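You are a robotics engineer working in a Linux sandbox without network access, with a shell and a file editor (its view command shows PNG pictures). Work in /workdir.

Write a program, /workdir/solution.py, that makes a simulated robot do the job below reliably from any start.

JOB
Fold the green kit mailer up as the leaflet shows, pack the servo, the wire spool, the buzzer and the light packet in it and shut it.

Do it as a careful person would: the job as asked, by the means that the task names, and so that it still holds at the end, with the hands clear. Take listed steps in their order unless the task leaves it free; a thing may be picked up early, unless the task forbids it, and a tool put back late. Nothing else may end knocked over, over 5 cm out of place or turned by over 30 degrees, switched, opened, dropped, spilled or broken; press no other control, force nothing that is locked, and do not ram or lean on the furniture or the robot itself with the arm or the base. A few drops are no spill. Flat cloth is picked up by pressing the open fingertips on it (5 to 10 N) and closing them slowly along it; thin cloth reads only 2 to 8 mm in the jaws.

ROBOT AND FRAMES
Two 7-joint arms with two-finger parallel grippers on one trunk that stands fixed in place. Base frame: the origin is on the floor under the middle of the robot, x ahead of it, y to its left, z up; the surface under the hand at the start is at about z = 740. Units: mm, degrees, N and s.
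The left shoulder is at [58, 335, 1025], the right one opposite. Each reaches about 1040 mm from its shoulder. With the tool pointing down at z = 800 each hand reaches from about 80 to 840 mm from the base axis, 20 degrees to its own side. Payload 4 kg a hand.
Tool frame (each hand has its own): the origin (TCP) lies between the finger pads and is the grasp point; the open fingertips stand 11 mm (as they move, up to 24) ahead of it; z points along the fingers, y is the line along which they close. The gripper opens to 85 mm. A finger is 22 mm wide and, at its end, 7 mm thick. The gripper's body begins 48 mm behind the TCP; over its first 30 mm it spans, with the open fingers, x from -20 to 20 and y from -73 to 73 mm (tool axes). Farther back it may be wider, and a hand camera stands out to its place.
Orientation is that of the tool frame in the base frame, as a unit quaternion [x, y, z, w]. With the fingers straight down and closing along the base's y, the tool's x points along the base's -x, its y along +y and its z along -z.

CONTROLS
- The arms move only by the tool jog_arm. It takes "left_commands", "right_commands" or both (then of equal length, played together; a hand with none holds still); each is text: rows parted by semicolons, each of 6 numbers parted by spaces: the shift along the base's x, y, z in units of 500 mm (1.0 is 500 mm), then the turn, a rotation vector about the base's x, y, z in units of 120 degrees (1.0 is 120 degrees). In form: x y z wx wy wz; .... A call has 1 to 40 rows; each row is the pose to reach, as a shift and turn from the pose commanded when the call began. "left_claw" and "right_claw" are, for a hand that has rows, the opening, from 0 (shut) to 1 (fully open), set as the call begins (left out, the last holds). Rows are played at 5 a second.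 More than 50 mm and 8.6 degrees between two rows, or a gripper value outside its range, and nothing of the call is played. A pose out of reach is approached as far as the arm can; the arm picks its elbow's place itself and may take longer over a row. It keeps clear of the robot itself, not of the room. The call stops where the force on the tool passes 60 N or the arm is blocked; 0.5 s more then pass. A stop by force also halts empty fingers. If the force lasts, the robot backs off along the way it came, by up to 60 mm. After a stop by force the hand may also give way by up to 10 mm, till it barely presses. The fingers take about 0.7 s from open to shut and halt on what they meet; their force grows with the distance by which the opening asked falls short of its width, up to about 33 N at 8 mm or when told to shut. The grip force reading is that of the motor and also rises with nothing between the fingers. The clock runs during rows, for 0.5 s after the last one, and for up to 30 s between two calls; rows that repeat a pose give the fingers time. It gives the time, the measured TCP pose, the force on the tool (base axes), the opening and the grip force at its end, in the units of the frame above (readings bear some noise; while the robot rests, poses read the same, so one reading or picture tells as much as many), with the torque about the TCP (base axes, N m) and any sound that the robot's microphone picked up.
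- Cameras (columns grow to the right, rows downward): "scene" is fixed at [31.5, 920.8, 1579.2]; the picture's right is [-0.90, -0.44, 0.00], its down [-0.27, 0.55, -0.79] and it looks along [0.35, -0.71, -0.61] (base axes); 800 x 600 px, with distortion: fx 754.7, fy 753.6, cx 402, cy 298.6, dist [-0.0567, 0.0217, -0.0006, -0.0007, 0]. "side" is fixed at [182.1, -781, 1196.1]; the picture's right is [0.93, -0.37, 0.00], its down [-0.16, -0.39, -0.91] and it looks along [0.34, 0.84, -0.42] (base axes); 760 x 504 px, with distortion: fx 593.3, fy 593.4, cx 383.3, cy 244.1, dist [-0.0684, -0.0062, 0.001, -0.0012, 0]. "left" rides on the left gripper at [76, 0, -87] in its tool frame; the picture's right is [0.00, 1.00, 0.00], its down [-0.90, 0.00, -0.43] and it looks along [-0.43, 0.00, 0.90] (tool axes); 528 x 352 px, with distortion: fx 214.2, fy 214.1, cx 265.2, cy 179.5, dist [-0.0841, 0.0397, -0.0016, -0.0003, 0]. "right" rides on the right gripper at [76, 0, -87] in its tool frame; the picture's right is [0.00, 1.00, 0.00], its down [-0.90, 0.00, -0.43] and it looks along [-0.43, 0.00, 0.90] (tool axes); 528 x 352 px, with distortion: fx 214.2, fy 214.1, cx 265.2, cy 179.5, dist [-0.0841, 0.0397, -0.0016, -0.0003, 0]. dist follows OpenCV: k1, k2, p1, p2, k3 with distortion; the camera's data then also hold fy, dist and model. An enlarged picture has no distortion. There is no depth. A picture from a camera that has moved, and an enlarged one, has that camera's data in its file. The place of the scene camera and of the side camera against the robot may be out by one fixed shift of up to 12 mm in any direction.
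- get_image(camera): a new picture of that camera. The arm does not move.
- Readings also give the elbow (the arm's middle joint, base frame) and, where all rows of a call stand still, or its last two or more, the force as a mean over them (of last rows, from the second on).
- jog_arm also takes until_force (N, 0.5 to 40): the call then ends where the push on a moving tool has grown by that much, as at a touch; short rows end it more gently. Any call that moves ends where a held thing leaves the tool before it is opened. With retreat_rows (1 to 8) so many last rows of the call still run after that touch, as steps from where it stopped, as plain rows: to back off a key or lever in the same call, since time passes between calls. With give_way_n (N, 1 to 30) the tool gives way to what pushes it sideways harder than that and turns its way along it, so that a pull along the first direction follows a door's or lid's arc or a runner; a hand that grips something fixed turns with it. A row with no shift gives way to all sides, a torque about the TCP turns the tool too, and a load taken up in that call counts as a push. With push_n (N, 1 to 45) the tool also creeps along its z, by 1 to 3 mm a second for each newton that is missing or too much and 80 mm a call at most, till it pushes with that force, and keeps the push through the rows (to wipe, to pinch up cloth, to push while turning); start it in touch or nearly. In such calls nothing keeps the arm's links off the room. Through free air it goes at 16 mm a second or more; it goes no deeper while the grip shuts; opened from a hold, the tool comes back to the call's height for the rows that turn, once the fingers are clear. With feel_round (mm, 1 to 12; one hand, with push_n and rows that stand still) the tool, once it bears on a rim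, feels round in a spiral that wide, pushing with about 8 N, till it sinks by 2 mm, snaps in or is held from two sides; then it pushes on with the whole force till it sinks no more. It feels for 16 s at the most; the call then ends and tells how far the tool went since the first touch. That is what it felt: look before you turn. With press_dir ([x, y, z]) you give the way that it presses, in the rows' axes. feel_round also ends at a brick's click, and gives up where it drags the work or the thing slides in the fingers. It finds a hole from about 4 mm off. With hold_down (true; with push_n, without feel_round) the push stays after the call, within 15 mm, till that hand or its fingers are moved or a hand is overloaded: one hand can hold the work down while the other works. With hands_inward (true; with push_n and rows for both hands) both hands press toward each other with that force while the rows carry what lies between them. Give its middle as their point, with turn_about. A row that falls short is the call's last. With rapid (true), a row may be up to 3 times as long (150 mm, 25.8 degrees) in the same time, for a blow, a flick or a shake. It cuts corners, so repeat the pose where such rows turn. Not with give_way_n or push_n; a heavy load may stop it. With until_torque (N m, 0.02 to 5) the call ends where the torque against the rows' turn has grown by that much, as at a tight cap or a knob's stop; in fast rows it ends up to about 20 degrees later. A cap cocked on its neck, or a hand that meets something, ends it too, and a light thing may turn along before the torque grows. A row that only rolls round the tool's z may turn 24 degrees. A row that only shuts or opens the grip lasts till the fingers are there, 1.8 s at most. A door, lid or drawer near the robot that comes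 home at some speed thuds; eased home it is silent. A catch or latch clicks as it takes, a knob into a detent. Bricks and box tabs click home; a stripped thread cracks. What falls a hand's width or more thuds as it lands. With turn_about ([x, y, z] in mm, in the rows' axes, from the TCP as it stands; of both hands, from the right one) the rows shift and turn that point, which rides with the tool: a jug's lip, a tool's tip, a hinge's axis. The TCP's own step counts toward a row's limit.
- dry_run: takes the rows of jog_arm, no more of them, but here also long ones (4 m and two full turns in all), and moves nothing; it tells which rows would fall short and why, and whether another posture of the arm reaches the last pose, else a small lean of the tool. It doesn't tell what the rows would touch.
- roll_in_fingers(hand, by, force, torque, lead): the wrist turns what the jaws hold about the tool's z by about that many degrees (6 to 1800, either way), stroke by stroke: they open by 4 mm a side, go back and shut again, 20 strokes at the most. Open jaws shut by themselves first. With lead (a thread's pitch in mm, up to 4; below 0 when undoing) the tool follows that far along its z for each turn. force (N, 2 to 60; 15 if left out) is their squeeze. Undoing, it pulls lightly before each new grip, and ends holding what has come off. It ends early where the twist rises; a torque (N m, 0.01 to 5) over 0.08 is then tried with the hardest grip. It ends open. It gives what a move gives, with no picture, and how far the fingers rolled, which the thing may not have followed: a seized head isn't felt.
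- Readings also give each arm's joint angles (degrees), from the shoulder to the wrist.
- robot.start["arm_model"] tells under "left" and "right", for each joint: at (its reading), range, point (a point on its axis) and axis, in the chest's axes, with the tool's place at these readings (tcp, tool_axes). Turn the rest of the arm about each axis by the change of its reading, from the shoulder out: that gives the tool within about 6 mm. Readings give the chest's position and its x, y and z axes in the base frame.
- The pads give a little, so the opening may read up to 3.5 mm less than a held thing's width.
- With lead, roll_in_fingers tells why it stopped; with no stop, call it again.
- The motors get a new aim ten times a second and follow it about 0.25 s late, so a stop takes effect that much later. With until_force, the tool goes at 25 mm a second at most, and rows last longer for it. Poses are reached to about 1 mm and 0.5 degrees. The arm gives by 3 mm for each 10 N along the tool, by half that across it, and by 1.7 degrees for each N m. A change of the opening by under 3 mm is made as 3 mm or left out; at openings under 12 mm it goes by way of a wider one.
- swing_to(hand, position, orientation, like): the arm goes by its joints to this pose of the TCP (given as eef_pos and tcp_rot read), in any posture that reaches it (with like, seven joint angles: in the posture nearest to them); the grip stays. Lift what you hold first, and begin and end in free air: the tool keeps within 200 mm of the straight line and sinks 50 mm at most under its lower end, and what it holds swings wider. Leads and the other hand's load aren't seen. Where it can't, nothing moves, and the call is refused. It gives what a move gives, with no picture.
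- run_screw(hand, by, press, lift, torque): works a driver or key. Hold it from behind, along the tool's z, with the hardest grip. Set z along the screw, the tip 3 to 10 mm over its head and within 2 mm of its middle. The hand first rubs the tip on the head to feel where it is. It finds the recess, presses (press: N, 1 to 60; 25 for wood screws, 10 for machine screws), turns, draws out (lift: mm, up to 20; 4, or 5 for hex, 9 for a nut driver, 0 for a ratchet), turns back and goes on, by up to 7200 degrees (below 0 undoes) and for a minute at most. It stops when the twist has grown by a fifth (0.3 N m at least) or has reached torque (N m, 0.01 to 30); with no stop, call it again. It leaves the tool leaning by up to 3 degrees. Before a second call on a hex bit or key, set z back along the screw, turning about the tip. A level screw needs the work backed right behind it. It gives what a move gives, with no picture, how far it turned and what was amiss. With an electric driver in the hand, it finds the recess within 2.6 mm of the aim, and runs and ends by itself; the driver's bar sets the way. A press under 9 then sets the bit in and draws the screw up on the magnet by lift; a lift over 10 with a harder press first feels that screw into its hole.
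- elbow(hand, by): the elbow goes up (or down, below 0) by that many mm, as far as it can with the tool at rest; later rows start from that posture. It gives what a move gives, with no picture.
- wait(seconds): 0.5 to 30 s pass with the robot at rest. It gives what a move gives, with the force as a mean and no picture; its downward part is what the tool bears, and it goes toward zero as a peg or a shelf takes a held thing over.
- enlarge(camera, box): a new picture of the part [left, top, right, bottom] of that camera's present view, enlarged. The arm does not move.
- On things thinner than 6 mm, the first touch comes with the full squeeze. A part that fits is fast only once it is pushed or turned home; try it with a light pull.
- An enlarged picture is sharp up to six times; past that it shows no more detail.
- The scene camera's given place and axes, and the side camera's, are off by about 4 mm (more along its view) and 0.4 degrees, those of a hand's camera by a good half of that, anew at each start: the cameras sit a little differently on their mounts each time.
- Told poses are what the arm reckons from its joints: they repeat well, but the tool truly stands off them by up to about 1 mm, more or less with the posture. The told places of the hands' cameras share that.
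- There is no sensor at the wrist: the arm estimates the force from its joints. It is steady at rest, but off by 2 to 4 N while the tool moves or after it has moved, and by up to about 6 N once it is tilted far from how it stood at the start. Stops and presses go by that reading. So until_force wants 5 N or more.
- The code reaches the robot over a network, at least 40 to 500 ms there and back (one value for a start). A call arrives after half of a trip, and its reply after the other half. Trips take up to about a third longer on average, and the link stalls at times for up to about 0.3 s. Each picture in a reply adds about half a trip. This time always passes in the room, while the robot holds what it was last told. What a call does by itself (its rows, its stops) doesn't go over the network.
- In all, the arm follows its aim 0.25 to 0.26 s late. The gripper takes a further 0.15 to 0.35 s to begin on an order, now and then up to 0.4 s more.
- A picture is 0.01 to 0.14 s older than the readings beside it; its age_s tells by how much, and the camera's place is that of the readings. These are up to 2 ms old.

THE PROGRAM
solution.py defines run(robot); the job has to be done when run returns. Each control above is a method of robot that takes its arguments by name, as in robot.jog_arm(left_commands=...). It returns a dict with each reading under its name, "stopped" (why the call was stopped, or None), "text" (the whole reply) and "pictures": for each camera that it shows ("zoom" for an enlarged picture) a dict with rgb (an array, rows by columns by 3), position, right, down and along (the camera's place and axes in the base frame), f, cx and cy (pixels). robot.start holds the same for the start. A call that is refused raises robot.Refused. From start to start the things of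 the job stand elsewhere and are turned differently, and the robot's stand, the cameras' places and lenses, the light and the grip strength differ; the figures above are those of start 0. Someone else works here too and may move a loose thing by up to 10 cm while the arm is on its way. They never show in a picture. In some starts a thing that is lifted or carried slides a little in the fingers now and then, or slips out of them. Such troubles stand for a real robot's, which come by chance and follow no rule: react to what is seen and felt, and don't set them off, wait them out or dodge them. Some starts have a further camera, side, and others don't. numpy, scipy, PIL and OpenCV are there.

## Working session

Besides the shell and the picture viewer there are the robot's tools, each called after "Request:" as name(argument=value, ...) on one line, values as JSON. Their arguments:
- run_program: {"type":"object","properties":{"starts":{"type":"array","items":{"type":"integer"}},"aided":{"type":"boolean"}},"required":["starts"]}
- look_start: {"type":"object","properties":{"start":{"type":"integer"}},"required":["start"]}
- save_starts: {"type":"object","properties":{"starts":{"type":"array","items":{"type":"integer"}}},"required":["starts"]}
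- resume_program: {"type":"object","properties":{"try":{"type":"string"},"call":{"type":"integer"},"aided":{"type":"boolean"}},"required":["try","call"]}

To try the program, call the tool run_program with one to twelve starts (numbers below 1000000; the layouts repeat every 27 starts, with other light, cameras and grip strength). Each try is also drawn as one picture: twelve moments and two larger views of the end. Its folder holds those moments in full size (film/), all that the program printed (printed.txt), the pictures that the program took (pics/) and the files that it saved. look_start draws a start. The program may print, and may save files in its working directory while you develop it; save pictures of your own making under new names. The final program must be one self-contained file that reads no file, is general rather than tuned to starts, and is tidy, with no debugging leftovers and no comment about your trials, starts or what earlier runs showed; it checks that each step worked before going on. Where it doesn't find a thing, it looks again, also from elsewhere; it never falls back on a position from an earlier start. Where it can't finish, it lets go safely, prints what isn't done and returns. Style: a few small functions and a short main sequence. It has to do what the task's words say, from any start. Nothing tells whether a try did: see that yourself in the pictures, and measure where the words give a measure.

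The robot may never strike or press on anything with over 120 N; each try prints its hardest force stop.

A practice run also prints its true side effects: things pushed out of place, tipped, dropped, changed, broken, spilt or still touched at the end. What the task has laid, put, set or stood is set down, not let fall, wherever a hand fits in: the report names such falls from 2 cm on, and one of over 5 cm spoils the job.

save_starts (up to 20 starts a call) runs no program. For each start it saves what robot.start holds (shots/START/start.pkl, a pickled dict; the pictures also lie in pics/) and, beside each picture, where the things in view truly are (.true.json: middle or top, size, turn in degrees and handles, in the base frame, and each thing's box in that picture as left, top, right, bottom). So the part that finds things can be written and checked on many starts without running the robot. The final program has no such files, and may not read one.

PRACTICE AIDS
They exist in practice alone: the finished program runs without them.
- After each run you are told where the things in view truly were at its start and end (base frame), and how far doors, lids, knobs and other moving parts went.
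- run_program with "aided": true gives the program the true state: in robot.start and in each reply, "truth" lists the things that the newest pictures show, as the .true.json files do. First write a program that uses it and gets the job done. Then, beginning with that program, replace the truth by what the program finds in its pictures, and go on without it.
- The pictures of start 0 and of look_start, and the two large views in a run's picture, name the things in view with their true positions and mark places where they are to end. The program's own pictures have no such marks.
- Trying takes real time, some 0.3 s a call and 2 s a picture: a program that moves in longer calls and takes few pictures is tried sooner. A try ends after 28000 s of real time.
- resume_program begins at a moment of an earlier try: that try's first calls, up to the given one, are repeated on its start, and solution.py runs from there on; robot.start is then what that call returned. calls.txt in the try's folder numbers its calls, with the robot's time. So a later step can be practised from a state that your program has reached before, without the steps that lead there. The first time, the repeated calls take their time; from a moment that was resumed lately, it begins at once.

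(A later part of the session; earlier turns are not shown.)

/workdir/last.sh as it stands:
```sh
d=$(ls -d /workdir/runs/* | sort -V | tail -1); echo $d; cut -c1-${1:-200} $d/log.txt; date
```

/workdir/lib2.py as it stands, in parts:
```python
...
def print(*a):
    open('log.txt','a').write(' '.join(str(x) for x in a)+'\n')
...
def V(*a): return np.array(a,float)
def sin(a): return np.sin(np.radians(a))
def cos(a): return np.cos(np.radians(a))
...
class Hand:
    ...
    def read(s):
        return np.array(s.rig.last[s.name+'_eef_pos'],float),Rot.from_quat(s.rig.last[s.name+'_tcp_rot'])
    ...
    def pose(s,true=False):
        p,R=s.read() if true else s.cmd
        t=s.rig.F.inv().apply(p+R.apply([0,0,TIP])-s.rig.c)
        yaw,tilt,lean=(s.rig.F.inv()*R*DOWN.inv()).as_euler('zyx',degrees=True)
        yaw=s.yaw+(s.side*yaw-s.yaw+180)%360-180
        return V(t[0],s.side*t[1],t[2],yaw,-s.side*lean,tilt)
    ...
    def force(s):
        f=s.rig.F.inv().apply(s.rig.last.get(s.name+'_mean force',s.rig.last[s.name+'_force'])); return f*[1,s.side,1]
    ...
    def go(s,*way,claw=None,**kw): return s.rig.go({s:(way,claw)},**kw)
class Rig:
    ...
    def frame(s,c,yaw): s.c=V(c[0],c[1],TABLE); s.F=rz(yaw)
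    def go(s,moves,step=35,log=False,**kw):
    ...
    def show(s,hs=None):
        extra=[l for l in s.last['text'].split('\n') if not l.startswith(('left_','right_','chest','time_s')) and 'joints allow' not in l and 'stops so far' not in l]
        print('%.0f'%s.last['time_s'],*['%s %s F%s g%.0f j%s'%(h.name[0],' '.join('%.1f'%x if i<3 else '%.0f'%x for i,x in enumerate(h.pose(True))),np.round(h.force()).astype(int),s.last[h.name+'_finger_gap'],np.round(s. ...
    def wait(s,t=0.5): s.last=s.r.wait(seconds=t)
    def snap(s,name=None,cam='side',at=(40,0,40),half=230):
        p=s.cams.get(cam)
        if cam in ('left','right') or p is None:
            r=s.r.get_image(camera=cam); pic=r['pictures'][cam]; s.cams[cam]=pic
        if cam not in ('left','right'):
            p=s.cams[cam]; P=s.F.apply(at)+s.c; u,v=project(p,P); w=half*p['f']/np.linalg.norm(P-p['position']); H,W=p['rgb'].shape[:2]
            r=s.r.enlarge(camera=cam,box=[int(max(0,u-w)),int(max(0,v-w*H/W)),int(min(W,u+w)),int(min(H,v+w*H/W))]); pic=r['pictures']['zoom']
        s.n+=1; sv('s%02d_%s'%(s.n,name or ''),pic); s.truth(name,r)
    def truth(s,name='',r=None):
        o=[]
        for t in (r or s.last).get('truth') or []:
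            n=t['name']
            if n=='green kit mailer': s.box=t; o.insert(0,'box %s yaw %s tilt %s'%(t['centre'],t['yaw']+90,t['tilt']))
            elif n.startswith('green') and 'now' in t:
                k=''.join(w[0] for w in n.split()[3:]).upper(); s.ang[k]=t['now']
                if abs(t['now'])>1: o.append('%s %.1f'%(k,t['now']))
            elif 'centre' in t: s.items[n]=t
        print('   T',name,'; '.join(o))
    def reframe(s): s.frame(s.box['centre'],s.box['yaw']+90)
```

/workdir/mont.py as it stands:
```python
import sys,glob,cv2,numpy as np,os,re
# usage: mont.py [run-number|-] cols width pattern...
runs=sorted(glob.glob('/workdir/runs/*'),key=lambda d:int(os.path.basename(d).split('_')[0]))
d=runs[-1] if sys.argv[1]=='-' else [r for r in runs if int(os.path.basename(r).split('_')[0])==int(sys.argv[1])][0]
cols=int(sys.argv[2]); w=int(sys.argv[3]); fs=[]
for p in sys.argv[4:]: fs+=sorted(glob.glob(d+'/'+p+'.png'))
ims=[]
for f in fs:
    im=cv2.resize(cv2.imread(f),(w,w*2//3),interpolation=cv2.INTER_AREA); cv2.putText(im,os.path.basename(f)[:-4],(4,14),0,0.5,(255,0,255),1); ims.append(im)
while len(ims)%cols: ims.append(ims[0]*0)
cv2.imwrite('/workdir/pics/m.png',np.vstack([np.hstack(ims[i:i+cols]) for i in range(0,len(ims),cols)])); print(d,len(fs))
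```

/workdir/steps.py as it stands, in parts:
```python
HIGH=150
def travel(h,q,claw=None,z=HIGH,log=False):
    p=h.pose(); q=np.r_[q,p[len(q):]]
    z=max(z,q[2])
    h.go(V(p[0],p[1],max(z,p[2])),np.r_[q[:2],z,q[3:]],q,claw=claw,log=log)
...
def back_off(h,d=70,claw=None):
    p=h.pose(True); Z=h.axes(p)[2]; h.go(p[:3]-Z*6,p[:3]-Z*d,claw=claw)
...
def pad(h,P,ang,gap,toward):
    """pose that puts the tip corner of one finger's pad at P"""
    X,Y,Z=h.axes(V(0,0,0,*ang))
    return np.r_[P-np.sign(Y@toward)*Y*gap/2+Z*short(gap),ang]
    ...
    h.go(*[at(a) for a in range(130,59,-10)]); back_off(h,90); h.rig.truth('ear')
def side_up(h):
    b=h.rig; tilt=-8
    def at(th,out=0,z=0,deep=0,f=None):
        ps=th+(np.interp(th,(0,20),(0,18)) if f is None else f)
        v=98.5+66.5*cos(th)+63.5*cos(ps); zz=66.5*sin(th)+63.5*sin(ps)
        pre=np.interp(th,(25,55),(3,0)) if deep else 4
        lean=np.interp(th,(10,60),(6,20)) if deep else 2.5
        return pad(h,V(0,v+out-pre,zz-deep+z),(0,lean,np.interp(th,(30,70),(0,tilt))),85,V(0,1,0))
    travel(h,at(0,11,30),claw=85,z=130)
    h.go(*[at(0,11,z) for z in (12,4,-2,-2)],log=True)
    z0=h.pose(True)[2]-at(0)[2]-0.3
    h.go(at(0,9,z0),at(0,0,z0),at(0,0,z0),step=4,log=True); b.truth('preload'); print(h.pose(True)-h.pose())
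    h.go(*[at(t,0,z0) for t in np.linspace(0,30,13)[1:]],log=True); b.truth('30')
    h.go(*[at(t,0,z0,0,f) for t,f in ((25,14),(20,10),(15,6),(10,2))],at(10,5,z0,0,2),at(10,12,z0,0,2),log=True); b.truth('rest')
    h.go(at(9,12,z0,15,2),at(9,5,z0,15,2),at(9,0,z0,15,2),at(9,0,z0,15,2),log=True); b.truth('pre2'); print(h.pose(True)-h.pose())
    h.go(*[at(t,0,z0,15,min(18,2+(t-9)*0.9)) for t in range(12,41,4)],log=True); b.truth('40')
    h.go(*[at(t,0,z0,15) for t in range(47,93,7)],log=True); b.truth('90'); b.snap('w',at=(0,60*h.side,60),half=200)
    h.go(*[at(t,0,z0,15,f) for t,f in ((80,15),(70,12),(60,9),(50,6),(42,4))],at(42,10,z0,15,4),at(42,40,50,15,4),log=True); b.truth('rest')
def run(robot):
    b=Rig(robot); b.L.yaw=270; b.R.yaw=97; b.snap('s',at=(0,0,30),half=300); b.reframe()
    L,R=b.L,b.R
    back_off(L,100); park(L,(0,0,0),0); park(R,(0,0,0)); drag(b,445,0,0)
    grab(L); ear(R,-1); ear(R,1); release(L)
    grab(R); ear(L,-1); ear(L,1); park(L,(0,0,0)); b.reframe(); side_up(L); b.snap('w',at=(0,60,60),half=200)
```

```bash
cd /workdir && ./last.sh 190 && python3 mont.py - 3 500 's0*'
```

```text
/workdir/runs/032_start24
   T s box [423.0, 3.0, 741.0] yaw 0.0 tilt 0; RFE 83.1; RBE 80.2; FW 78.1; BW 73.0; RLW 1.2; LFE 84.2
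367 l 0.5 190.9 -11.5 -0 2 -0 F[0 0 5] g85 j[-14  51 -48 118  60  39 105]
-0.6469567978167394
368 l 0.2 185.8 -11.8 0 2 -0 F[0 8 2] g85 j[-12  51 -48 117  60  40 105]
3 [ 0.4  4.  -1.2] [0.3 6.6 0.5] [] [('left inner wall', 0.8), ('left wall top', 0.8), ('left outer wall', 0.1)]
   T p box [424.0, 3.0, 741.0] yaw 0.0 tilt 0; RFE 83.1; RBE 80.2; FW 78.1; BW 73.0; LFE 84.2; LBE 80.6
6 [ 0.2  3.9 -1.6] [-0.1  6.2  0.7] [] [('left inner wall', 1.9), ('left wall top', 1.9), ('left outer wall', 0.1)]
10 [-0.   3.9 -0.8] [-0.1  6.1  0.8] [] [('left inner wall', 4.0), ('left wall top', 4.0), ('left outer wall', 0.1)]
15 [-0.   3.4 -0.9] [0.1 6.6 0.5] [] [('left inner wall', 6.3), ('left wall top', 6.3), ('left outer wall', 0.1)]
20 [ 0.1  2.6 -0.6] [ 0.6  6.3 -0.1] [] [('left inner wall', 8.4), ('left wall top', 8.5), ('left outer wall', 0.3)]
27 [ 0.2  2.6 -0.3] [0.1 4.6 0. ] [] [('left inner wall', 8.8), ('left wall top', 9.1), ('left outer wall', 3.0)]
35 [ 0.   1.9 -0.4] [0.5 3.3 0.1] [] [('left inner wall', 9.9), ('left wall top', 10.3), ('left outer wall', 5.7)]
45 [-0.1  1.4 -0.4] [ 1.1  3.3 -0.5] [] [('left inner wall', 11.0), ('left wall top', 11.6), ('left outer wall', 9.1)]
55 [ 0.6 -0.5 -0.2] [ 0.  -0.3  0.1] [] [('left wall top', -0.9), ('left inner wall', -0.8), ('left outer wall', 0.8)]
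385 l 0.3 190.7 -11.7 0 2 -0 F[0 0 4] g85 j[-13  51 -48 118  60  39 106]
-0.8470047785765307
386 l 0.0 185.6 -12.1 0 2 -0 F[ 1 12  2] g86 j[-12  51 -47 117  59  39 105]
3 [ 0.1  7.2 -1.2] [ 1.2 12.3 -0.6] [] [('left inner wall', 0.9), ('left wall top', 0.8), ('left outer wall', -0.0)]
   T p box [424.0, 3.0, 741.0] yaw 0.0 tilt 0; RFE 83.1; RBE 80.2; FW 78.1; BW 73.0; LFE 84.1; LBE 80.6
6 [-0.2  6.8 -1.1] [ 1.1 11.3 -0.4] [] [('left inner wall', 2.4), ('left wall top', 2.1), ('left outer wall', -0.0)]
10 [-0.2  6.6 -1.1] [ 1.2 10.7 -0.3] [] [('left inner wall', 4.2), ('left wall top', 3.9), ('left outer wall', -0.0)]
15 [-0.2  6.  -0.1] [ 0.5 10.1  1.4] [] [('left inner wall', 6.9), ('left wall top', 6.4), ('left outer wall', -0.0)]
20 [-0.1  5.2 -0.3] [0.3 8.9 0.8] [] [('left inner wall', 9.1), ('left wall top', 8.7), ('left outer wall', -0.0)]
27 [-0.3  3.8 -0.6] [0.5 6.9 0.3] [] [('left inner wall', 12.1), ('left wall top', 12.0), ('left outer wall', -0.0)]
35 [-0.1  2.6 -0.6] [-0.7  5.7 -0.4] [] [('left inner wall', 14.3), ('left wall top', 14.5), ('left outer wall', 1.5)]
45 [-0.3  1.6 -0.5] [0.6 5.  0. ] [] [('left inner wall', 14.8), ('left wall top', 17.0), ('left outer wall', 4.8)]
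55 [-0.2  1.3 -0.6] [-0.2  4.1  0.5] [] [('left inner wall', 14.8), ('left wall top', 18.1), ('left outer wall', 9.1)]
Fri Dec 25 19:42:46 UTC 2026
/workdir/runs/032_start24 3
```

View /workdir/pics/m.png

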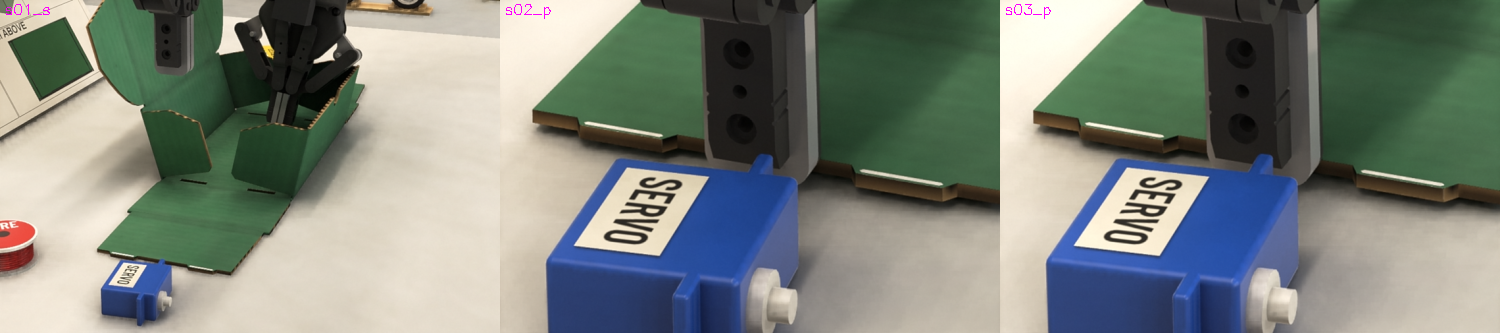

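```bash
cd /workdir && python3 - <<'E'
s=open('steps.py').read()
i=s.index('def side_up(h):')
s=s[:i]+'''def side_up(h):
    b=h.rig; OUT=V(0,1,0)
    def at(f,out,z): return pad(h,V(0,165+63.5*cos(f)+out,63.5*sin(f)+z),(0,2.5,0),85,OUT)
    travel(h,at(0,6,30),claw=85,z=100)
    h.go(*[at(0,6,z) for z in (12,4,-2,-2)],log=True)
    z0=h.pose(True)[2]-at(0,0,0)[2]-0.3
    pre=lambda f: -np.interp(f,(0,25,40),(6,4.5,3))
    h.go(at(0,4,z0),at(0,-6,z0),at(0,-6,z0),step=4,log=True)
    h.go(*[at(f,pre(f),z0) for f in np.linspace(0,40,13)[1:]],log=True); b.truth('40')
    h.go(*[at(f,-3,z0) for f in (34,28,22,17)],at(15,0,z0),at(15,3,z0),at(15,12,z0),log=True); b.truth('rest')
    def on(v,z,tilt=0): return pad(h,V(0,v,z),(0,45,tilt),85,OUT)
    arc=lambda a: on(98.5+np.interp(a,(60,112),(109,104))*cos(a),1.4+np.interp(a,(60,112),(109,104))*sin(a),np.interp(a,(30,70),(0,-8)))
    h.go(at(15,14,10),on(245,25),on(240,7),on(226,7),on(217,7),on(208,8),log=True); b.truth('under')
    h.go(*[arc(a) for a in range(8,50,6)],log=True); b.truth('44')
    h.go(*[arc(a) for a in range(49,113,7)],log=True); b.truth('112'); b.snap('w',at=(0,60*h.side,60),half=200)
    h.go(*[arc(a) for a in range(105,41,-9)],on(215,110),log=True); b.truth('rest')
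def roll(h):
    b=h.rig; OUT=V(0,1,0)
    up=lambda v,z: pad(h,V(0,v,z),(0,45,-8),62,-OUT)
    low=lambda z,lean,gap: pad(h,V(0,100.5,z),(0,lean,-8),gap,OUT)
    h.go(up(200,110),up(190,88),claw=62)
    h.go(up(150,90),up(130,98),up(110,103),up(88,104),up(68,99),low(47,45,62),step=10,log=True); b.truth('S1'); b.snap('r',at=(0,80*h.side,50),half=130)
    for z,lean,gap in ((44,37,57),(41.6,28,52),(38,18,47),(35,8,42),(30,2,36),(25,0,30),(24,0,22)):
        h.go(low(z,lean,gap),low(z,lean,gap),claw=gap,log=True); b.truth('g%d'%gap)
        if gap in (52,42,30): b.snap('r',at=(0,80*h.side,50),half=130)
    h.go(*[low(24,0,10)]*5,claw=0,log=True); b.truth('shut'); print(b.last['text'][-300:]); b.snap('r',at=(0,80*h.side,50),half=130)
    h.go(*[low(24,0,10)]*4,claw=35); back_off(h,90); b.truth('open'); b.snap('r',at=(0,80*h.side,50),half=130)
'''
open('steps.py','w').write(s)
E
cat > exp.py <<'E'
def run(robot):
    b=Rig(robot); b.L.yaw=0; b.R.yaw=270; b.snap('s',at=(0,100,30),half=200); b.reframe(); h=b.L
    side_up(h); roll(h)
E
sed -i "s/o.append('%s %.1f'%(k,t\['now'\]))/o.append('%s %.0f'%(k,t['now']))/; s/if abs(t\['now'\])>1:/if abs(t['now'])>2:/" lib2.py
cat lib2.py steps.py exp.py > solution.py
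```

```text
(no output)
```

Request:
resume_program(try="031_start24", call=98, aided=true)

```text
start 24: the program ran to its end; ended at 410 s after 30 calls; force stops 0; side effects: kit mailer is still touched; picture: runs/033_start24/film.png
truly, at the start (base frame, mm): green kit mailer middle [317.0, 10.0, 741.0], turned -89.0 degrees; servo middle [415.0, 286.0, 749.0], turned 97.0 degrees; green kit mailer inside top [321.0, 11.0, 743.0], turned -89.0 degrees; wire spool middle [531.0, 265.0, 750.0], turned -140.0 degrees; buzzer middle [606.0, -196.0, 748.0], turned 93.0 degrees; light packet middle [487.0, -267.0, 749.0], turned 116.0 degrees; green kit mailer right lid wing middle [493.0, -97.0, 741.0], turned to 0.0 degrees (shut 90.0, open 0.0); green kit mailer left lid wing middle [490.0, 123.0, 741.0], turned to 0.0 degrees (shut 90.0, open 0.0); green kit mailer right back ear middle [405.0, -108.0, 741.0], turned to 0.0 degrees (shut 90.0, open 0.0); green kit mailer left back ear middle [402.0, 132.0, 741.0], turned to 0.0 degrees (shut 90.0, open 0.0); green kit mailer right inner wall middle [319.0, -189.0, 741.0], turned to 0.0 degrees (shut 90.0, open 0.0); green kit mailer right wall top middle [319.0, -154.0, 741.0], turned to 0.0 degrees (shut 90.0, open 0.0); green kit mailer left inner wall middle [314.0, 210.0, 741.0], turned to 0.0 degrees (shut 90.0, open 0.0); green kit mailer right outer wall middle [318.0, -120.0, 741.0], turned to -0.0 degrees (shut 90.0, open 0.0); green kit mailer left wall top middle [314.0, 175.0, 741.0], turned to 0.0 degrees (shut 90.0, open 0.0); green kit mailer lid middle [491.0, 13.0, 741.0], turned to -0.0 degrees (shut 90.0, open 0.0)
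truly, at the end (base frame, mm): green kit mailer middle [424.0, 5.0, 741.0], turned -90.0 degrees; servo middle [415.0, 281.0, 749.0], turned 97.0 degrees; green kit mailer inside top [428.0, 5.0, 743.0], turned -90.0 degrees; wire spool middle [531.0, 265.0, 750.0], turned -140.0 degrees; buzzer middle [606.0, -196.0, 748.0], turned 93.0 degrees; light packet middle [487.0, -267.0, 749.0], turned 116.0 degrees; green kit mailer right front ear middle [385.0, -93.0, 776.0], turned to 83.1 degrees (shut 90.0, open 0.0); green kit mailer right back ear middle [464.0, -95.0, 777.0], turned to 80.2 degrees (shut 90.0, open 0.0); green kit mailer left inner wall middle [425.0, 117.0, 814.0], turned to 66.2 degrees (shut 90.0, open 0.0); green kit mailer front wall middle [361.0, 5.0, 772.0], turned to 77.9 degrees (shut 90.0, open 0.0); green kit mailer right outer wall middle [424.0, -125.0, 742.0], turned to 0.1 degrees (shut 90.0, open 0.0); green kit mailer back wall middle [489.0, 4.0, 772.0], turned to 75.0 degrees (shut 90.0, open 0.0); green kit mailer left wall top middle [425.0, 143.0, 794.0], turned to 29.8 degrees (shut 90.0, open 0.0); green kit mailer left front ear middle [386.0, 102.0, 776.0], turned to 84.2 degrees (shut 90.0, open 0.0); green kit mailer left lid wing middle [512.0, 115.0, 856.0], turned to -0.0 degrees (shut 90.0, open 0.0); green kit mailer right wall top middle [424.0, -160.0, 742.0], turned to -0.2 degrees (shut 90.0, open 0.0)
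truly, parts that move: green kit mailer right lid wing turns from 90 (shut) to 0 (open) degrees: 0 at the start, 0 to 1.2 on the way, 1.2 at the end; green kit mailer left lid wing turns from 90 (shut) to 0 (open) degrees: 0 at the start, 0 to 0 on the way, -0 at the end; green kit mailer right back ear turns from 90 (shut) to 0 (open) degrees: 0 at the start, 0 to 80.2 on the way, 80.2 at the end; green kit mailer left back ear turns from 90 (shut) to 0 (open) degrees: 0 at the start, 0 to 101.6 on the way, 89.2 at the end; green kit mailer right inner wall turns from 90 (shut) to 0 (open) degrees: 0 at the start, 0 to 0.2 on the way, 0.2 at the end; green kit mailer right wall top turns from 90 (shut) to 0 (open) degrees: 0 at the start, -0.2 to 0 on the way, -0.2 at the end; green kit mailer left inner wall turns from 90 (shut) to 0 (open) degrees: 0 at the start, 0 to 114.6 on the way, 66.2 at the end; green kit mailer right outer wall turns from 90 (shut) to 0 (open) degrees: -0 at the start, -0 to 0.1 on the way, 0.1 at the end
```

```bash
cd /workdir && ./last.sh 190 && python3 mont.py - 4 380 's0[2-9]*'
```

```text
/workdir/runs/033_start24
   T s box [423.0, 3.0, 741.0] yaw 0.0 tilt 0; RFE 83; RBE 80; FW 78; BW 73; LFE 84
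367 l -0.0 190.8 -11.5 0 2 0 F[-1  1  6] g85 j[-14  51 -48 118  60  39 106]
368 l -0.1 185.5 -12.0 0 2 0 F[ 0 11  3] g86 j[-12  51 -48 117  60  40 105]
372 l -0.3 170.5 29.7 0 2 0 F[0 6 3] g86 j[-14  48 -54 115  53  45 109]
   T 40 box [424.0, 3.0, 741.0] yaw 0.0 tilt 0; LIW 25; LWT 15; RFE 83; RBE 80; FW 78; LFE 84; LBE 81; BW 73
374 l 0.6 194.6 4.6 0 3 0 F[ 0 -1 -1] g85 j[-16  49 -50 117  57  40 109]
   T rest box [424.0, 3.0, 741.0] yaw 0.0 tilt 0; LIW 9; LWT 2; RFE 83; RBE 80; FW 78; BW 73; LFE 84; LBE 81
377 l -0.8 168.1 28.9 0 45 0 F[-2  0  1] g85 j[-54  77 -70 120  49  31 145]
   T under box [424.0, 3.0, 741.0] yaw 0.0 tilt 0; LIW 12; LWT 5; RFE 83; RBE 80; LOW 4; FW 78; BW 73; LFE 84; LBE 81
379 l 0.4 136.9 98.3 -0 45 -2 F[0 0 0] g85 j[-52  68 -77 123  45  28 137]
   T 44 box [424.0, 3.0, 741.0] yaw 0.0 tilt 0; LIW 16; RFE 83; RBE 80; LWT 9; FW 78; BW 73; LOW 35; LFE 84
382 l 2.1 19.9 118.8 0 45 -8 F[0 0 2] g85 j[-28  50 -62 127  45   2 119]
   T 112 box [424.0, 3.0, 741.0] yaw 0.0 tilt 0; RFE 83; LIW 24; RBE 80; FW 78; LWT 25; BW 73; LFE 110
   T w box [424.0, 3.0, 741.0] yaw 0.0 tilt 0; RFE 83; LIW 24; RBE 80; FW 78; LWT 25; BW 73; LFE 110
385 l 0.4 175.6 131.2 -0 45 0 F[-2 -2  1] g85 j[-59  71 -85 118  39  43 143]
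   T rest box [424.0, 3.0, 741.0] yaw 0.0 tilt 0; RFE 83; RBE 80; LIW 10; FW 78; BW 73; LWT 9
391 l 0.7 73.8 65.2 0 45 -8 F[-1 -1  3] g62 j[-33  56 -54 130  54  -4 122]
   T S1 box [424.0, 3.0, 741.0] yaw 0.0 tilt 0; LWT 34; LIW 23; LOW 94; RFE 83; LFE 107; LBE 102; RBE 80; FW 78; BW 73
   T r box [424.0, 3.0, 741.0] yaw 0.0 tilt 0; LWT 34; LIW 23; LOW 94; RFE 83; LFE 107; LBE 102; RBE 80; FW 78; BW 73
393 l 0.9 74.1 57.4 -0 37 -8 F[-2  0  3] g58 j[-25  48 -49 129  50  -1 119]
   T g57 box [424.0, 3.0, 741.0] yaw 0.0 tilt 0; LWT 52; LIW 24; LOW 91; LFE 96; RFE 83; LBE 99; RBE 80; FW 78; BW 73
394 l 0.4 75.0 50.6 0 28 -8 F[-1  0  2] g51 j[-14  42 -43 127  47   4 115]
   T g52 box [424.0, 3.0, 741.0] yaw 0.0 tilt 0; LWT 60; LIW 34; LOW 91; LFE 98; RFE 83; LBE 101; RBE 80; FW 78; BW 73
   T r box [424.0, 3.0, 741.0] yaw 0.0 tilt 0; LWT 60; LIW 34; LOW 91; LFE 98; RFE 83; LBE 101; RBE 80; FW 78; BW 73
396 l 0.2 76.1 42.7 0 18 -8 F[0 1 3] g48 j[ -1  38 -35 123  41  12 113]
   T g47 box [424.0, 3.0, 741.0] yaw 0.0 tilt 0; LWT 53; LIW 59; LOW 92; LFE 98; LBE 100; RFE 83; RBE 80; FW 78; BW 73
398 l 0.2 78.4 36.6 0 8 -8 F[-1  0  4] g42 j[ 11  37 -29 118  41  22 108]
   T g42 box [424.0, 3.0, 741.0] yaw 0.0 tilt 0; LWT 47; LIW 82; LOW 91; LFE 95; LBE 96; RFE 83; RBE 80; FW 78; BW 73
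   T r box [424.0, 3.0, 741.0] yaw 0.0 tilt 0; LWT 46; LIW 82; LOW 91; LFE 94; LBE 96; RFE 83; RBE 80; FW 78; BW 73
400 l 1.0 82.2 31.7 0 2 -8 F[-1  1  7] g37 j[ 18  37 -26 115  42  29 104]
   T g36 box [424.0, 3.0, 741.0] yaw 0.0 tilt 0; LIW 102; LWT 39; LOW 89; LFE 89; LBE 89; RFE 83; RBE 80; FW 78; BW 73
402 l 0.2 83.6 27.8 0 1 -8 F[-3 -2 10] g34 j[ 19  38 -25 114  43  30 104]
   T g30 box [424.0, 4.0, 741.0] yaw 0.0 tilt 0; LIW 111; LWT 35; LOW 89; LFE 89; LBE 89; RFE 83; RBE 80; FW 78; BW 73
   T r box [424.0, 4.0, 741.0] yaw 0.0 tilt 0; LIW 111; LWT 36; LOW 89; LFE 89; LBE 89; RFE 83; RBE 80; FW 78; BW 73
404 l 0.1 85.1 27.9 0 0 -8 F[-2 -5 10] g31 j[ 19  38 -25 115  43  30 104]
   T g22 box [424.0, 4.0, 741.0] yaw 0.0 tilt 0; LIW 114; LWT 36; LOW 90; LFE 90; LBE 89; RFE 83; RBE 80; FW 78; BW 74
406 l 0.5 87.4 28.1 0 1 -8 F[ -1 -10   6] g28 j[ 18  38 -25 115  43  29 104]
   T shut box [424.0, 5.0, 741.0] yaw 0.0 tilt 0; LIW 115; LWT 38; LOW 90; LFE 90; LBE 89; RFE 83; RBE 80; FW 78; BW 74
ght_grip_force: 24.9
right_joint angles: [29.9, 38.2, -6.4, 119.5, -7.3, 8.3, -118.1]
right_elbow: [287.9, -205.1, 1356.1]
left joints allow a turn about the tool's z of: [90.0, -360.0]
chest position: [-0.6, -0.1, 1024.8]
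chest axes: [[1.0, 0.0, 0.0005], [0.0, 1.0, 0.0002], [-0.0005, -0.0002, 1.0]]
   T r box [424.0, 5.0, 741.0] yaw 0.0 tilt 0; LIW 114; LWT 38; LOW 90; LFE 90; LBE 89; RFE 83; RBE 80; FW 78; BW 74
   SHORT left [ 0.5 -9.7  5.8  0.2  1.5 -0.5]
408 l 0.5 85.8 29.7 0 1 -8 F[ 0 -2  2] g35 j[ 18  37 -26 116  43  29 104]
   T open box [424.0, 5.0, 741.0] yaw 0.0 tilt 0; RFE 83; RBE 80; LIW 66; FW 78; BW 75; LWT 30; LFE 84
   T r box [424.0, 5.0, 741.0] yaw 0.0 tilt 0; RFE 83; RBE 80; LIW 66; FW 78; BW 75; LWT 30; LFE 84
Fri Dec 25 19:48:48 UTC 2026
/workdir/runs/033_start24 7
```

View /workdir/pics/m.png

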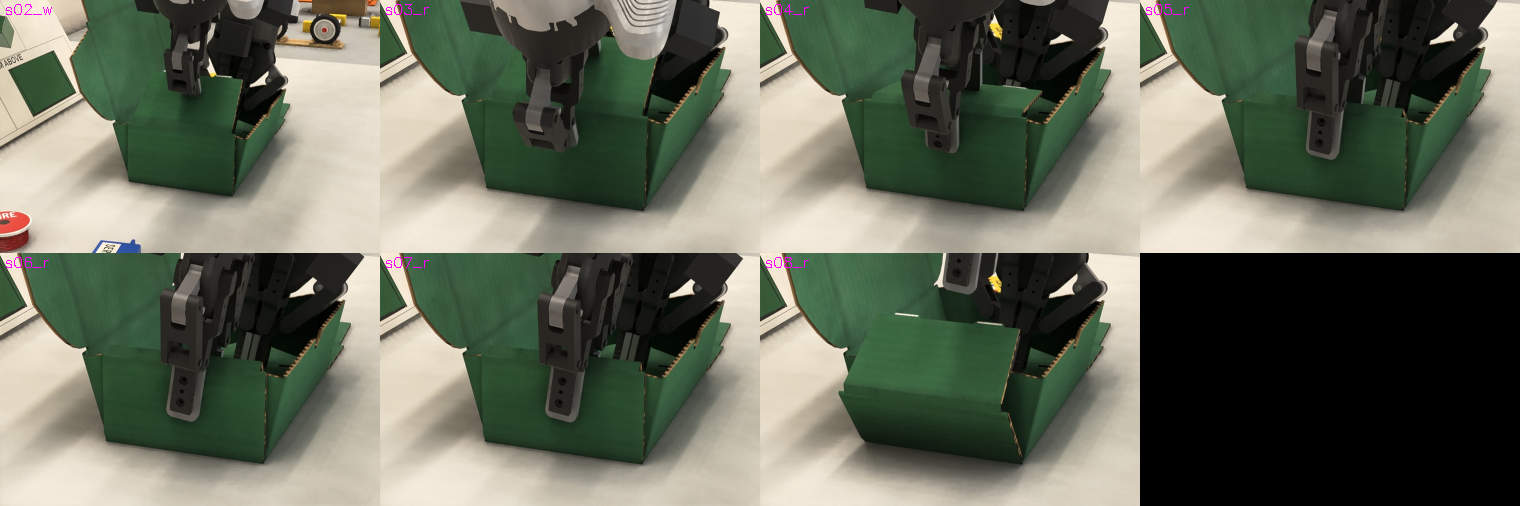

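```bash
cd /workdir && cat > exp.py <<'E'
import time
def run(robot):
    b=Rig(robot); b.L.yaw=0; b.R.yaw=270; b.snap('s',at=(0,100,30),half=200); b.frame((423,3),0); h=b.L
    z=10; lean=45; end=1
    def at(a,out=0):
        e=V(-end*sin(a),cos(a),0); n=V(end*cos(a),sin(a),0)
        return np.r_[V(end*58.5,95,z)+e*np.interp(a,(0,90),(40,35))+n*(1.4+out+abs(n[0])*11+abs(n[1])*7.5*cos(lean)),0,lean,0]
    for T in (0,10,20,30,60,120):
        t0=time.time()
        h.go(*[at(a) for a in (100,120,135,140,140)]); b.truth('held')
        for i in range(T//10): b.wait(10)
        h.go(*[at(a) for a in range(130,59,-10)]); b.wait(1); b.truth('rest %d real %.0f'%(T,time.time()-t0))
        h.go(at(80))
E
cat lib2.py steps.py exp.py > solution.py
```

```text
(no output)
```

Request:
resume_program(try="031_start24", call=94, aided=true)

```text
start 24: the program ran to its end; ended at 632 s after 50 calls; force stops 0; side effects: kit mailer is still touched; picture: runs/034_start24/film.png
truly, at the start (base frame, mm): green kit mailer middle [317.0, 10.0, 741.0], turned -89.0 degrees; servo middle [415.0, 286.0, 749.0], turned 97.0 degrees; green kit mailer inside top [321.0, 11.0, 743.0], turned -89.0 degrees; wire spool middle [531.0, 265.0, 750.0], turned -140.0 degrees; buzzer middle [606.0, -196.0, 748.0], turned 93.0 degrees; light packet middle [487.0, -267.0, 749.0], turned 116.0 degrees; green kit mailer right lid wing middle [493.0, -97.0, 741.0], turned to 0.0 degrees (shut 90.0, open 0.0); green kit mailer left lid wing middle [490.0, 123.0, 741.0], turned to 0.0 degrees (shut 90.0, open 0.0); green kit mailer right back ear middle [405.0, -108.0, 741.0], turned to 0.0 degrees (shut 90.0, open 0.0); green kit mailer left back ear middle [402.0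, 132.0, 741.0], turned to 0.0 degrees (shut 90.0, open 0.0); green kit mailer right inner wall middle [319.0, -189.0, 741.0], turned to 0.0 degrees (shut 90.0, open 0.0); green kit mailer right wall top middle [319.0, -154.0, 741.0], turned to 0.0 degrees (shut 90.0, open 0.0); green kit mailer left inner wall middle [314.0, 210.0, 741.0], turned to 0.0 degrees (shut 90.0, open 0.0); green kit mailer right outer wall middle [318.0, -120.0, 741.0], turned to -0.0 degrees (shut 90.0, open 0.0); green kit mailer left wall top middle [314.0, 175.0, 741.0], turned to 0.0 degrees (shut 90.0, open 0.0); green kit mailer lid middle [491.0, 13.0, 741.0], turned to -0.0 degrees (shut 90.0, open 0.0)
truly, at the end (base frame, mm): green kit mailer middle [425.0, 4.0, 741.0], turned -90.0 degrees; servo middle [415.0, 286.0, 749.0], turned 97.0 degrees; green kit mailer inside top [429.0, 4.0, 743.0], turned -90.0 degrees; wire spool middle [531.0, 265.0, 750.0], turned -140.0 degrees; buzzer middle [606.0, -196.0, 748.0], turned 93.0 degrees; light packet middle [487.0, -267.0, 749.0], turned 116.0 degrees; green kit mailer left outer wall middle [425.0, 134.0, 742.0], turned to 0.0 degrees (shut 90.0, open 0.0); green kit mailer left back ear middle [469.0, 103.0, 778.0], turned to 80.5 degrees (shut 90.0, open 0.0); green kit mailer left wall top middle [426.0, 169.0, 742.0], turned to -0.2 degrees (shut 90.0, open 0.0); green kit mailer right front ear middle [387.0, -94.0, 776.0], turned to 82.9 degrees (shut 90.0, open 0.0); green kit mailer right back ear middle [469.0, -95.0, 778.0], turned to 80.0 degrees (shut 90.0, open 0.0); green kit mailer left front ear middle [387.0, 102.0, 776.0], turned to 83.9 degrees (shut 90.0, open 0.0); green kit mailer front wall middle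 [362.0, 4.0, 772.0], turned to 78.0 degrees (shut 90.0, open 0.0); green kit mailer right outer wall middle [425.0, -126.0, 742.0], turned to 0.1 degrees (shut 90.0, open 0.0); green kit mailer left inner wall middle [426.0, 204.0, 742.0], turned to 0.2 degrees (shut 90.0, open 0.0); green kit mailer back wall middle [493.0, 4.0, 771.0], turned to 69.7 degrees (shut 90.0, open 0.0)
truly, parts that move: green kit mailer right lid wing turns from 90 (shut) to 0 (open) degrees: 0 at the start, 0 to 1.5 on the way, 1.3 at the end; green kit mailer left lid wing turns from 90 (shut) to 0 (open) degrees: 0 at the start, 0 to 0 on the way, -0 at the end; green kit mailer right back ear turns from 90 (shut) to 0 (open) degrees: 0 at the start, -1.4 to 135.4 on the way, 80 at the end; green kit mailer left back ear turns from 90 (shut) to 0 (open) degrees: 0 at the start, -1.4 to 135.6 on the way, 80.5 at the end; green kit mailer right inner wall turns from 90 (shut) to 0 (open) degrees: 0 at the start, 0 to 0.7 on the way, 0.2 at the end; green kit mailer right wall top turns from 90 (shut) to 0 (open) degrees: 0 at the start, -0.7 to 0.6 on the way, -0.2 at the end; green kit mailer left inner wall turns from 90 (shut) to 0 (open) degrees: 0 at the start, 0 to 0.4 on the way, 0.2 at the end; green kit mailer right outer wall turns from 90 (shut) to 0 (open) degrees: -0 at the start, -0 to 0.1 on the way, 0.1 at the end
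```

```bash
cd /workdir && ./last.sh 190
```

```text
/workdir/runs/034_start24
   T s box [423.0, 3.0, 741.0] yaw 0.0 tilt 0; LBE 135; RFE 83; LFE 84; RBE 80; FW 78; BW 74
   T held box [423.0, 3.0, 741.0] yaw 0.0 tilt 0; LBE 135; RFE 83; LFE 84; RBE 80; FW 78; BW 73
   T rest 0 real 18 box [423.0, 3.0, 741.0] yaw 0.0 tilt 0; LBE 76; RFE 83; RBE 80; FW 78; LFE 84; BW 73
   T held box [423.0, 3.0, 741.0] yaw 0.0 tilt 0; LBE 135; RFE 83; LFE 84; RBE 80; FW 78; BW 72
   T rest 10 real 37 box [423.0, 3.0, 741.0] yaw 0.0 tilt 0; LBE 80; RFE 83; RBE 80; FW 78; LFE 84; BW 72
   T held box [423.0, 3.0, 741.0] yaw 0.0 tilt 0; LBE 134; RFE 83; LFE 84; RBE 80; FW 78; BW 71
   T rest 20 real 70 box [424.0, 3.0, 741.0] yaw 0.0 tilt 0; LBE 80; RFE 83; RBE 80; FW 78; LFE 84; BW 71
   T held box [424.0, 3.0, 741.0] yaw 0.0 tilt 0; LBE 136; RFE 83; LFE 84; RBE 80; FW 78; BW 70
   T rest 30 real 91 box [424.0, 4.0, 741.0] yaw 0.0 tilt 0; LBE 80; RFE 83; RBE 80; FW 78; LFE 84; BW 70
   T held box [424.0, 4.0, 741.0] yaw 0.0 tilt 0; LBE 134; RFE 83; LFE 84; RBE 80; FW 78; BW 70
   T rest 60 real 166 box [425.0, 4.0, 741.0] yaw 0.0 tilt 0; LBE 80; RFE 83; RBE 80; FW 78; LFE 84; BW 70
   T held box [425.0, 4.0, 741.0] yaw 0.0 tilt 0; LBE 134; RFE 83; LFE 84; RBE 80; FW 78; BW 70
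   T rest 120 real 337 box [425.0, 4.0, 741.0] yaw 0.0 tilt 0; LBE 80; RFE 83; RBE 80; FW 78; LFE 84; BW 70
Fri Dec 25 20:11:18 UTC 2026
```

```bash
cd /workdir && grep -n wait runs/019_start24/calls.txt; cat > exp.py <<'E'
def run(robot):
    b=Rig(robot); b.L.yaw=180; b.R.yaw=0; b.snap('s',at=(0,0,30),half=200); b.reframe(); R=b.R; w=25
    def at(th): return V(-56.5-51*cos(th)-1.4*sin(th)-11,w,51*sin(th)-1.4*cos(th))
    b.show()
    for t in (140,144,148,152,156,160):
        R.go(at(t),at(t),at(t),log=True); b.truth(str(t)); print(np.round(R.pose(True)-R.pose(),1))
        if R.force()[2]>18: break
    b.snap('f',at=(-20,0,30),half=120)
    b.wait(8)
    R.go(*[at(t) for t in (140,125,110,95,80,68)],V(-110,w,50),V(-110,w,HIGH)); b.truth('front done')
E
cat lib2.py steps.py exp.py > solution.py
```

```text
21:21 67.4 s wait
```

Request:
resume_program(try="019_start24", call=20, aided=true)

```text
start 24: the program ran to its end; ended at 63 s after 11 calls; force stops 0; side effects: kit mailer is still touched; picture: runs/035_start24/film.png
truly, at the start (base frame, mm): green kit mailer middle [317.0, 10.0, 741.0], turned -89.0 degrees; servo middle [415.0, 286.0, 749.0], turned 97.0 degrees; green kit mailer inside top [321.0, 11.0, 743.0], turned -89.0 degrees; wire spool middle [531.0, 265.0, 750.0], turned -140.0 degrees; buzzer middle [606.0, -196.0, 748.0], turned 93.0 degrees; light packet middle [487.0, -267.0, 749.0], turned 116.0 degrees; green kit mailer right lid wing middle [493.0, -97.0, 741.0], turned to 0.0 degrees (shut 90.0, open 0.0); green kit mailer left lid wing middle [490.0, 123.0, 741.0], turned to 0.0 degrees (shut 90.0, open 0.0); green kit mailer right back ear middle [405.0, -108.0, 741.0], turned to 0.0 degrees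 (shut 90.0, open 0.0); green kit mailer left back ear middle [402.0, 132.0, 741.0], turned to 0.0 degrees (shut 90.0, open 0.0); green kit mailer right inner wall middle [319.0, -189.0, 741.0], turned to 0.0 degrees (shut 90.0, open 0.0); green kit mailer right wall top middle [319.0, -154.0, 741.0], turned to 0.0 degrees (shut 90.0, open 0.0); green kit mailer left inner wall middle [314.0, 210.0, 741.0], turned to 0.0 degrees (shut 90.0, open 0.0); green kit mailer right outer wall middle [318.0, -120.0, 741.0], turned to -0.0 degrees (shut 90.0, open 0.0); green kit mailer left wall top middle [314.0, 175.0, 741.0], turned to 0.0 degrees (shut 90.0, open 0.0); green kit mailer lid middle [491.0, 13.0, 741.0], turned to -0.0 degrees (shut 90.0, open 0.0)
truly, at the end (base frame, mm): green kit mailer middle [321.0, 2.0, 741.0], turned -89.0 degrees; servo middle [415.0, 286.0, 749.0], turned 97.0 degrees; green kit mailer inside top [325.0, 2.0, 743.0], turned -89.0 degrees; wire spool middle [531.0, 265.0, 750.0], turned -140.0 degrees; buzzer middle [606.0, -196.0, 748.0], turned 93.0 degrees; light packet middle [487.0, -267.0, 749.0], turned 116.0 degrees; green kit mailer back wall middle [409.0, 3.0, 741.0], turned to 0.0 degrees (shut 90.0, open 0.0); green kit mailer front wall middle [267.0, 2.0, 773.0], turned to 94.5 degrees (shut 90.0, open 0.0); green kit mailer left outer wall middle [320.0, 132.0, 742.0], turned to 0.0 degrees (shut 90.0, open 0.0); green kit mailer left back ear middle [406.0, 123.0, 742.0], turned to 0.0 degrees (shut 90.0, open 0.0); green kit mailer left front ear middle [250.0, 116.0, 773.0], turned to -38.7 degrees (shut 90.0, open 0.0); green kit mailer right outer wall middle [322.0, -128.0, 742.0], turned to 0.0 degrees (shut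 90.0, open 0.0); green kit mailer right back ear middle [409.0, -117.0, 742.0], turned to 0.0 degrees (shut 90.0, open 0.0); green kit mailer left wall top middle [319.0, 167.0, 742.0], turned to 0.6 degrees (shut 90.0, open 0.0); green kit mailer lid middle [495.0, 4.0, 742.0], turned to -0.0 degrees (shut 90.0, open 0.0); green kit mailer right front ear middle [252.0, -113.0, 773.0], turned to -38.7 degrees (shut 90.0, open 0.0)
truly, parts that move: green kit mailer right lid wing turns from 90 (shut) to 0 (open) degrees: 0 at the start, 0 to 0 on the way, 0 at the end; green kit mailer left lid wing turns from 90 (shut) to 0 (open) degrees: 0 at the start, 0 to 0 on the way, 0 at the end; green kit mailer right back ear turns from 90 (shut) to 0 (open) degrees: 0 at the start, 0 to 0 on the way, 0 at the end; green kit mailer left back ear turns from 90 (shut) to 0 (open) degrees: 0 at the start, 0 to 0 on the way, 0 at the end; green kit mailer right inner wall turns from 90 (shut) to 0 (open) degrees: 0 at the start, 0 to 0 on the way, -0 at the end; green kit mailer right wall top turns from 90 (shut) to 0 (open) degrees: 0 at the start, 0 to 0.7 on the way, 0.7 at the end; green kit mailer left inner wall turns from 90 (shut) to 0 (open) degrees: 0 at the start, 0 to 0 on the way, -0 at the end; green kit mailer right outer wall turns from 90 (shut) to 0 (open) degrees: -0 at the start, -0.1 to -0 on the way, 0 at the end
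```

```bash
cd /workdir && ./last.sh 190
```

```text
/workdir/runs/035_start24
   T s box [321.0, 2.0, 741.0] yaw 1.0 tilt 0; FW 137; RFE -4; LFE -4
42 l 8.7 14.8 -5.9 179 -1 24 F[ 4  2 25] g86 j[ 36  51  -2  93 -15  57 -27] r -30.5 24.8 36.0 -0 0 -7 F[-4  0  5] g0 j[ 29  38 -41 121  56  38  70] 2.20 times; it has an f, cx and cy of its 
44 r -29.3 24.7 34.6 -0 0 -7 F[-4  0  7] g0 j[ 29  39 -41 121  56  38  70]
   T 140 box [321.0, 2.0, 741.0] yaw 1.0 tilt 0; FW 139; RFE -8; LFE -8
[ 0.  -0.3  0.7  0.  -0.   0. ]
45 r -27.3 24.6 32.2 -0 0 -7 F[-5  1  8] g0 j[ 29  39 -41 121  56  38  70]
   T 144 box [321.0, 2.0, 741.0] yaw 1.0 tilt 0; FW 142; RFE -15; LFE -15
[-0.3 -0.4  1.1  0.  -0.   0. ]
46 r -25.6 24.6 30.1 -0 0 -8 F[-6  0 11] g0 j[ 29  39 -40 121  57  38  70]
   T 148 box [321.0, 2.0, 741.0] yaw 1.0 tilt 0; FW 145; RFE -23; LFE -23
[-0.6 -0.4  1.9 -0.  -0.  -0.1]
48 r -24.1 24.6 27.9 -0 0 -8 F[-8  1 12] g0 j[ 29  40 -40 121  57  37  70]
   T 152 box [321.0, 2.0, 741.0] yaw 1.0 tilt 0; FW 148; RFE -31; LFE -31
[-0.9 -0.4  2.7 -0.  -0.  -0.1]
49 r -22.2 24.5 24.8 -0 0 -8 F[-7  1 12] g0 j[ 29  40 -40 121  58  37  70]
   T 156 box [321.0, 2.0, 741.0] yaw 1.0 tilt 0; FW 152; RFE -48; LFE -48
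[-0.7 -0.5  2.8 -0.  -0.  -0.1]
50 r -20.0 24.8 20.1 -0 0 -8 F[-4  0  8] g0 j[ 30  41 -39 121  59  36  69]
   T 160 box [321.0, 2.0, 741.0] yaw 1.0 tilt 0; FW 158; RFE -68; LFE -68
[ 0.1 -0.2  1.4 -0.  -0.  -0.1]
   T f box [321.0, 2.0, 741.0] yaw 1.0 tilt 0; FW 158; RFE -68; LFE -68
   T front done box [321.0, 2.0, 741.0] yaw 1.0 tilt 0; FW 94; LFE -39; RFE -39
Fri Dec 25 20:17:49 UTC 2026
```

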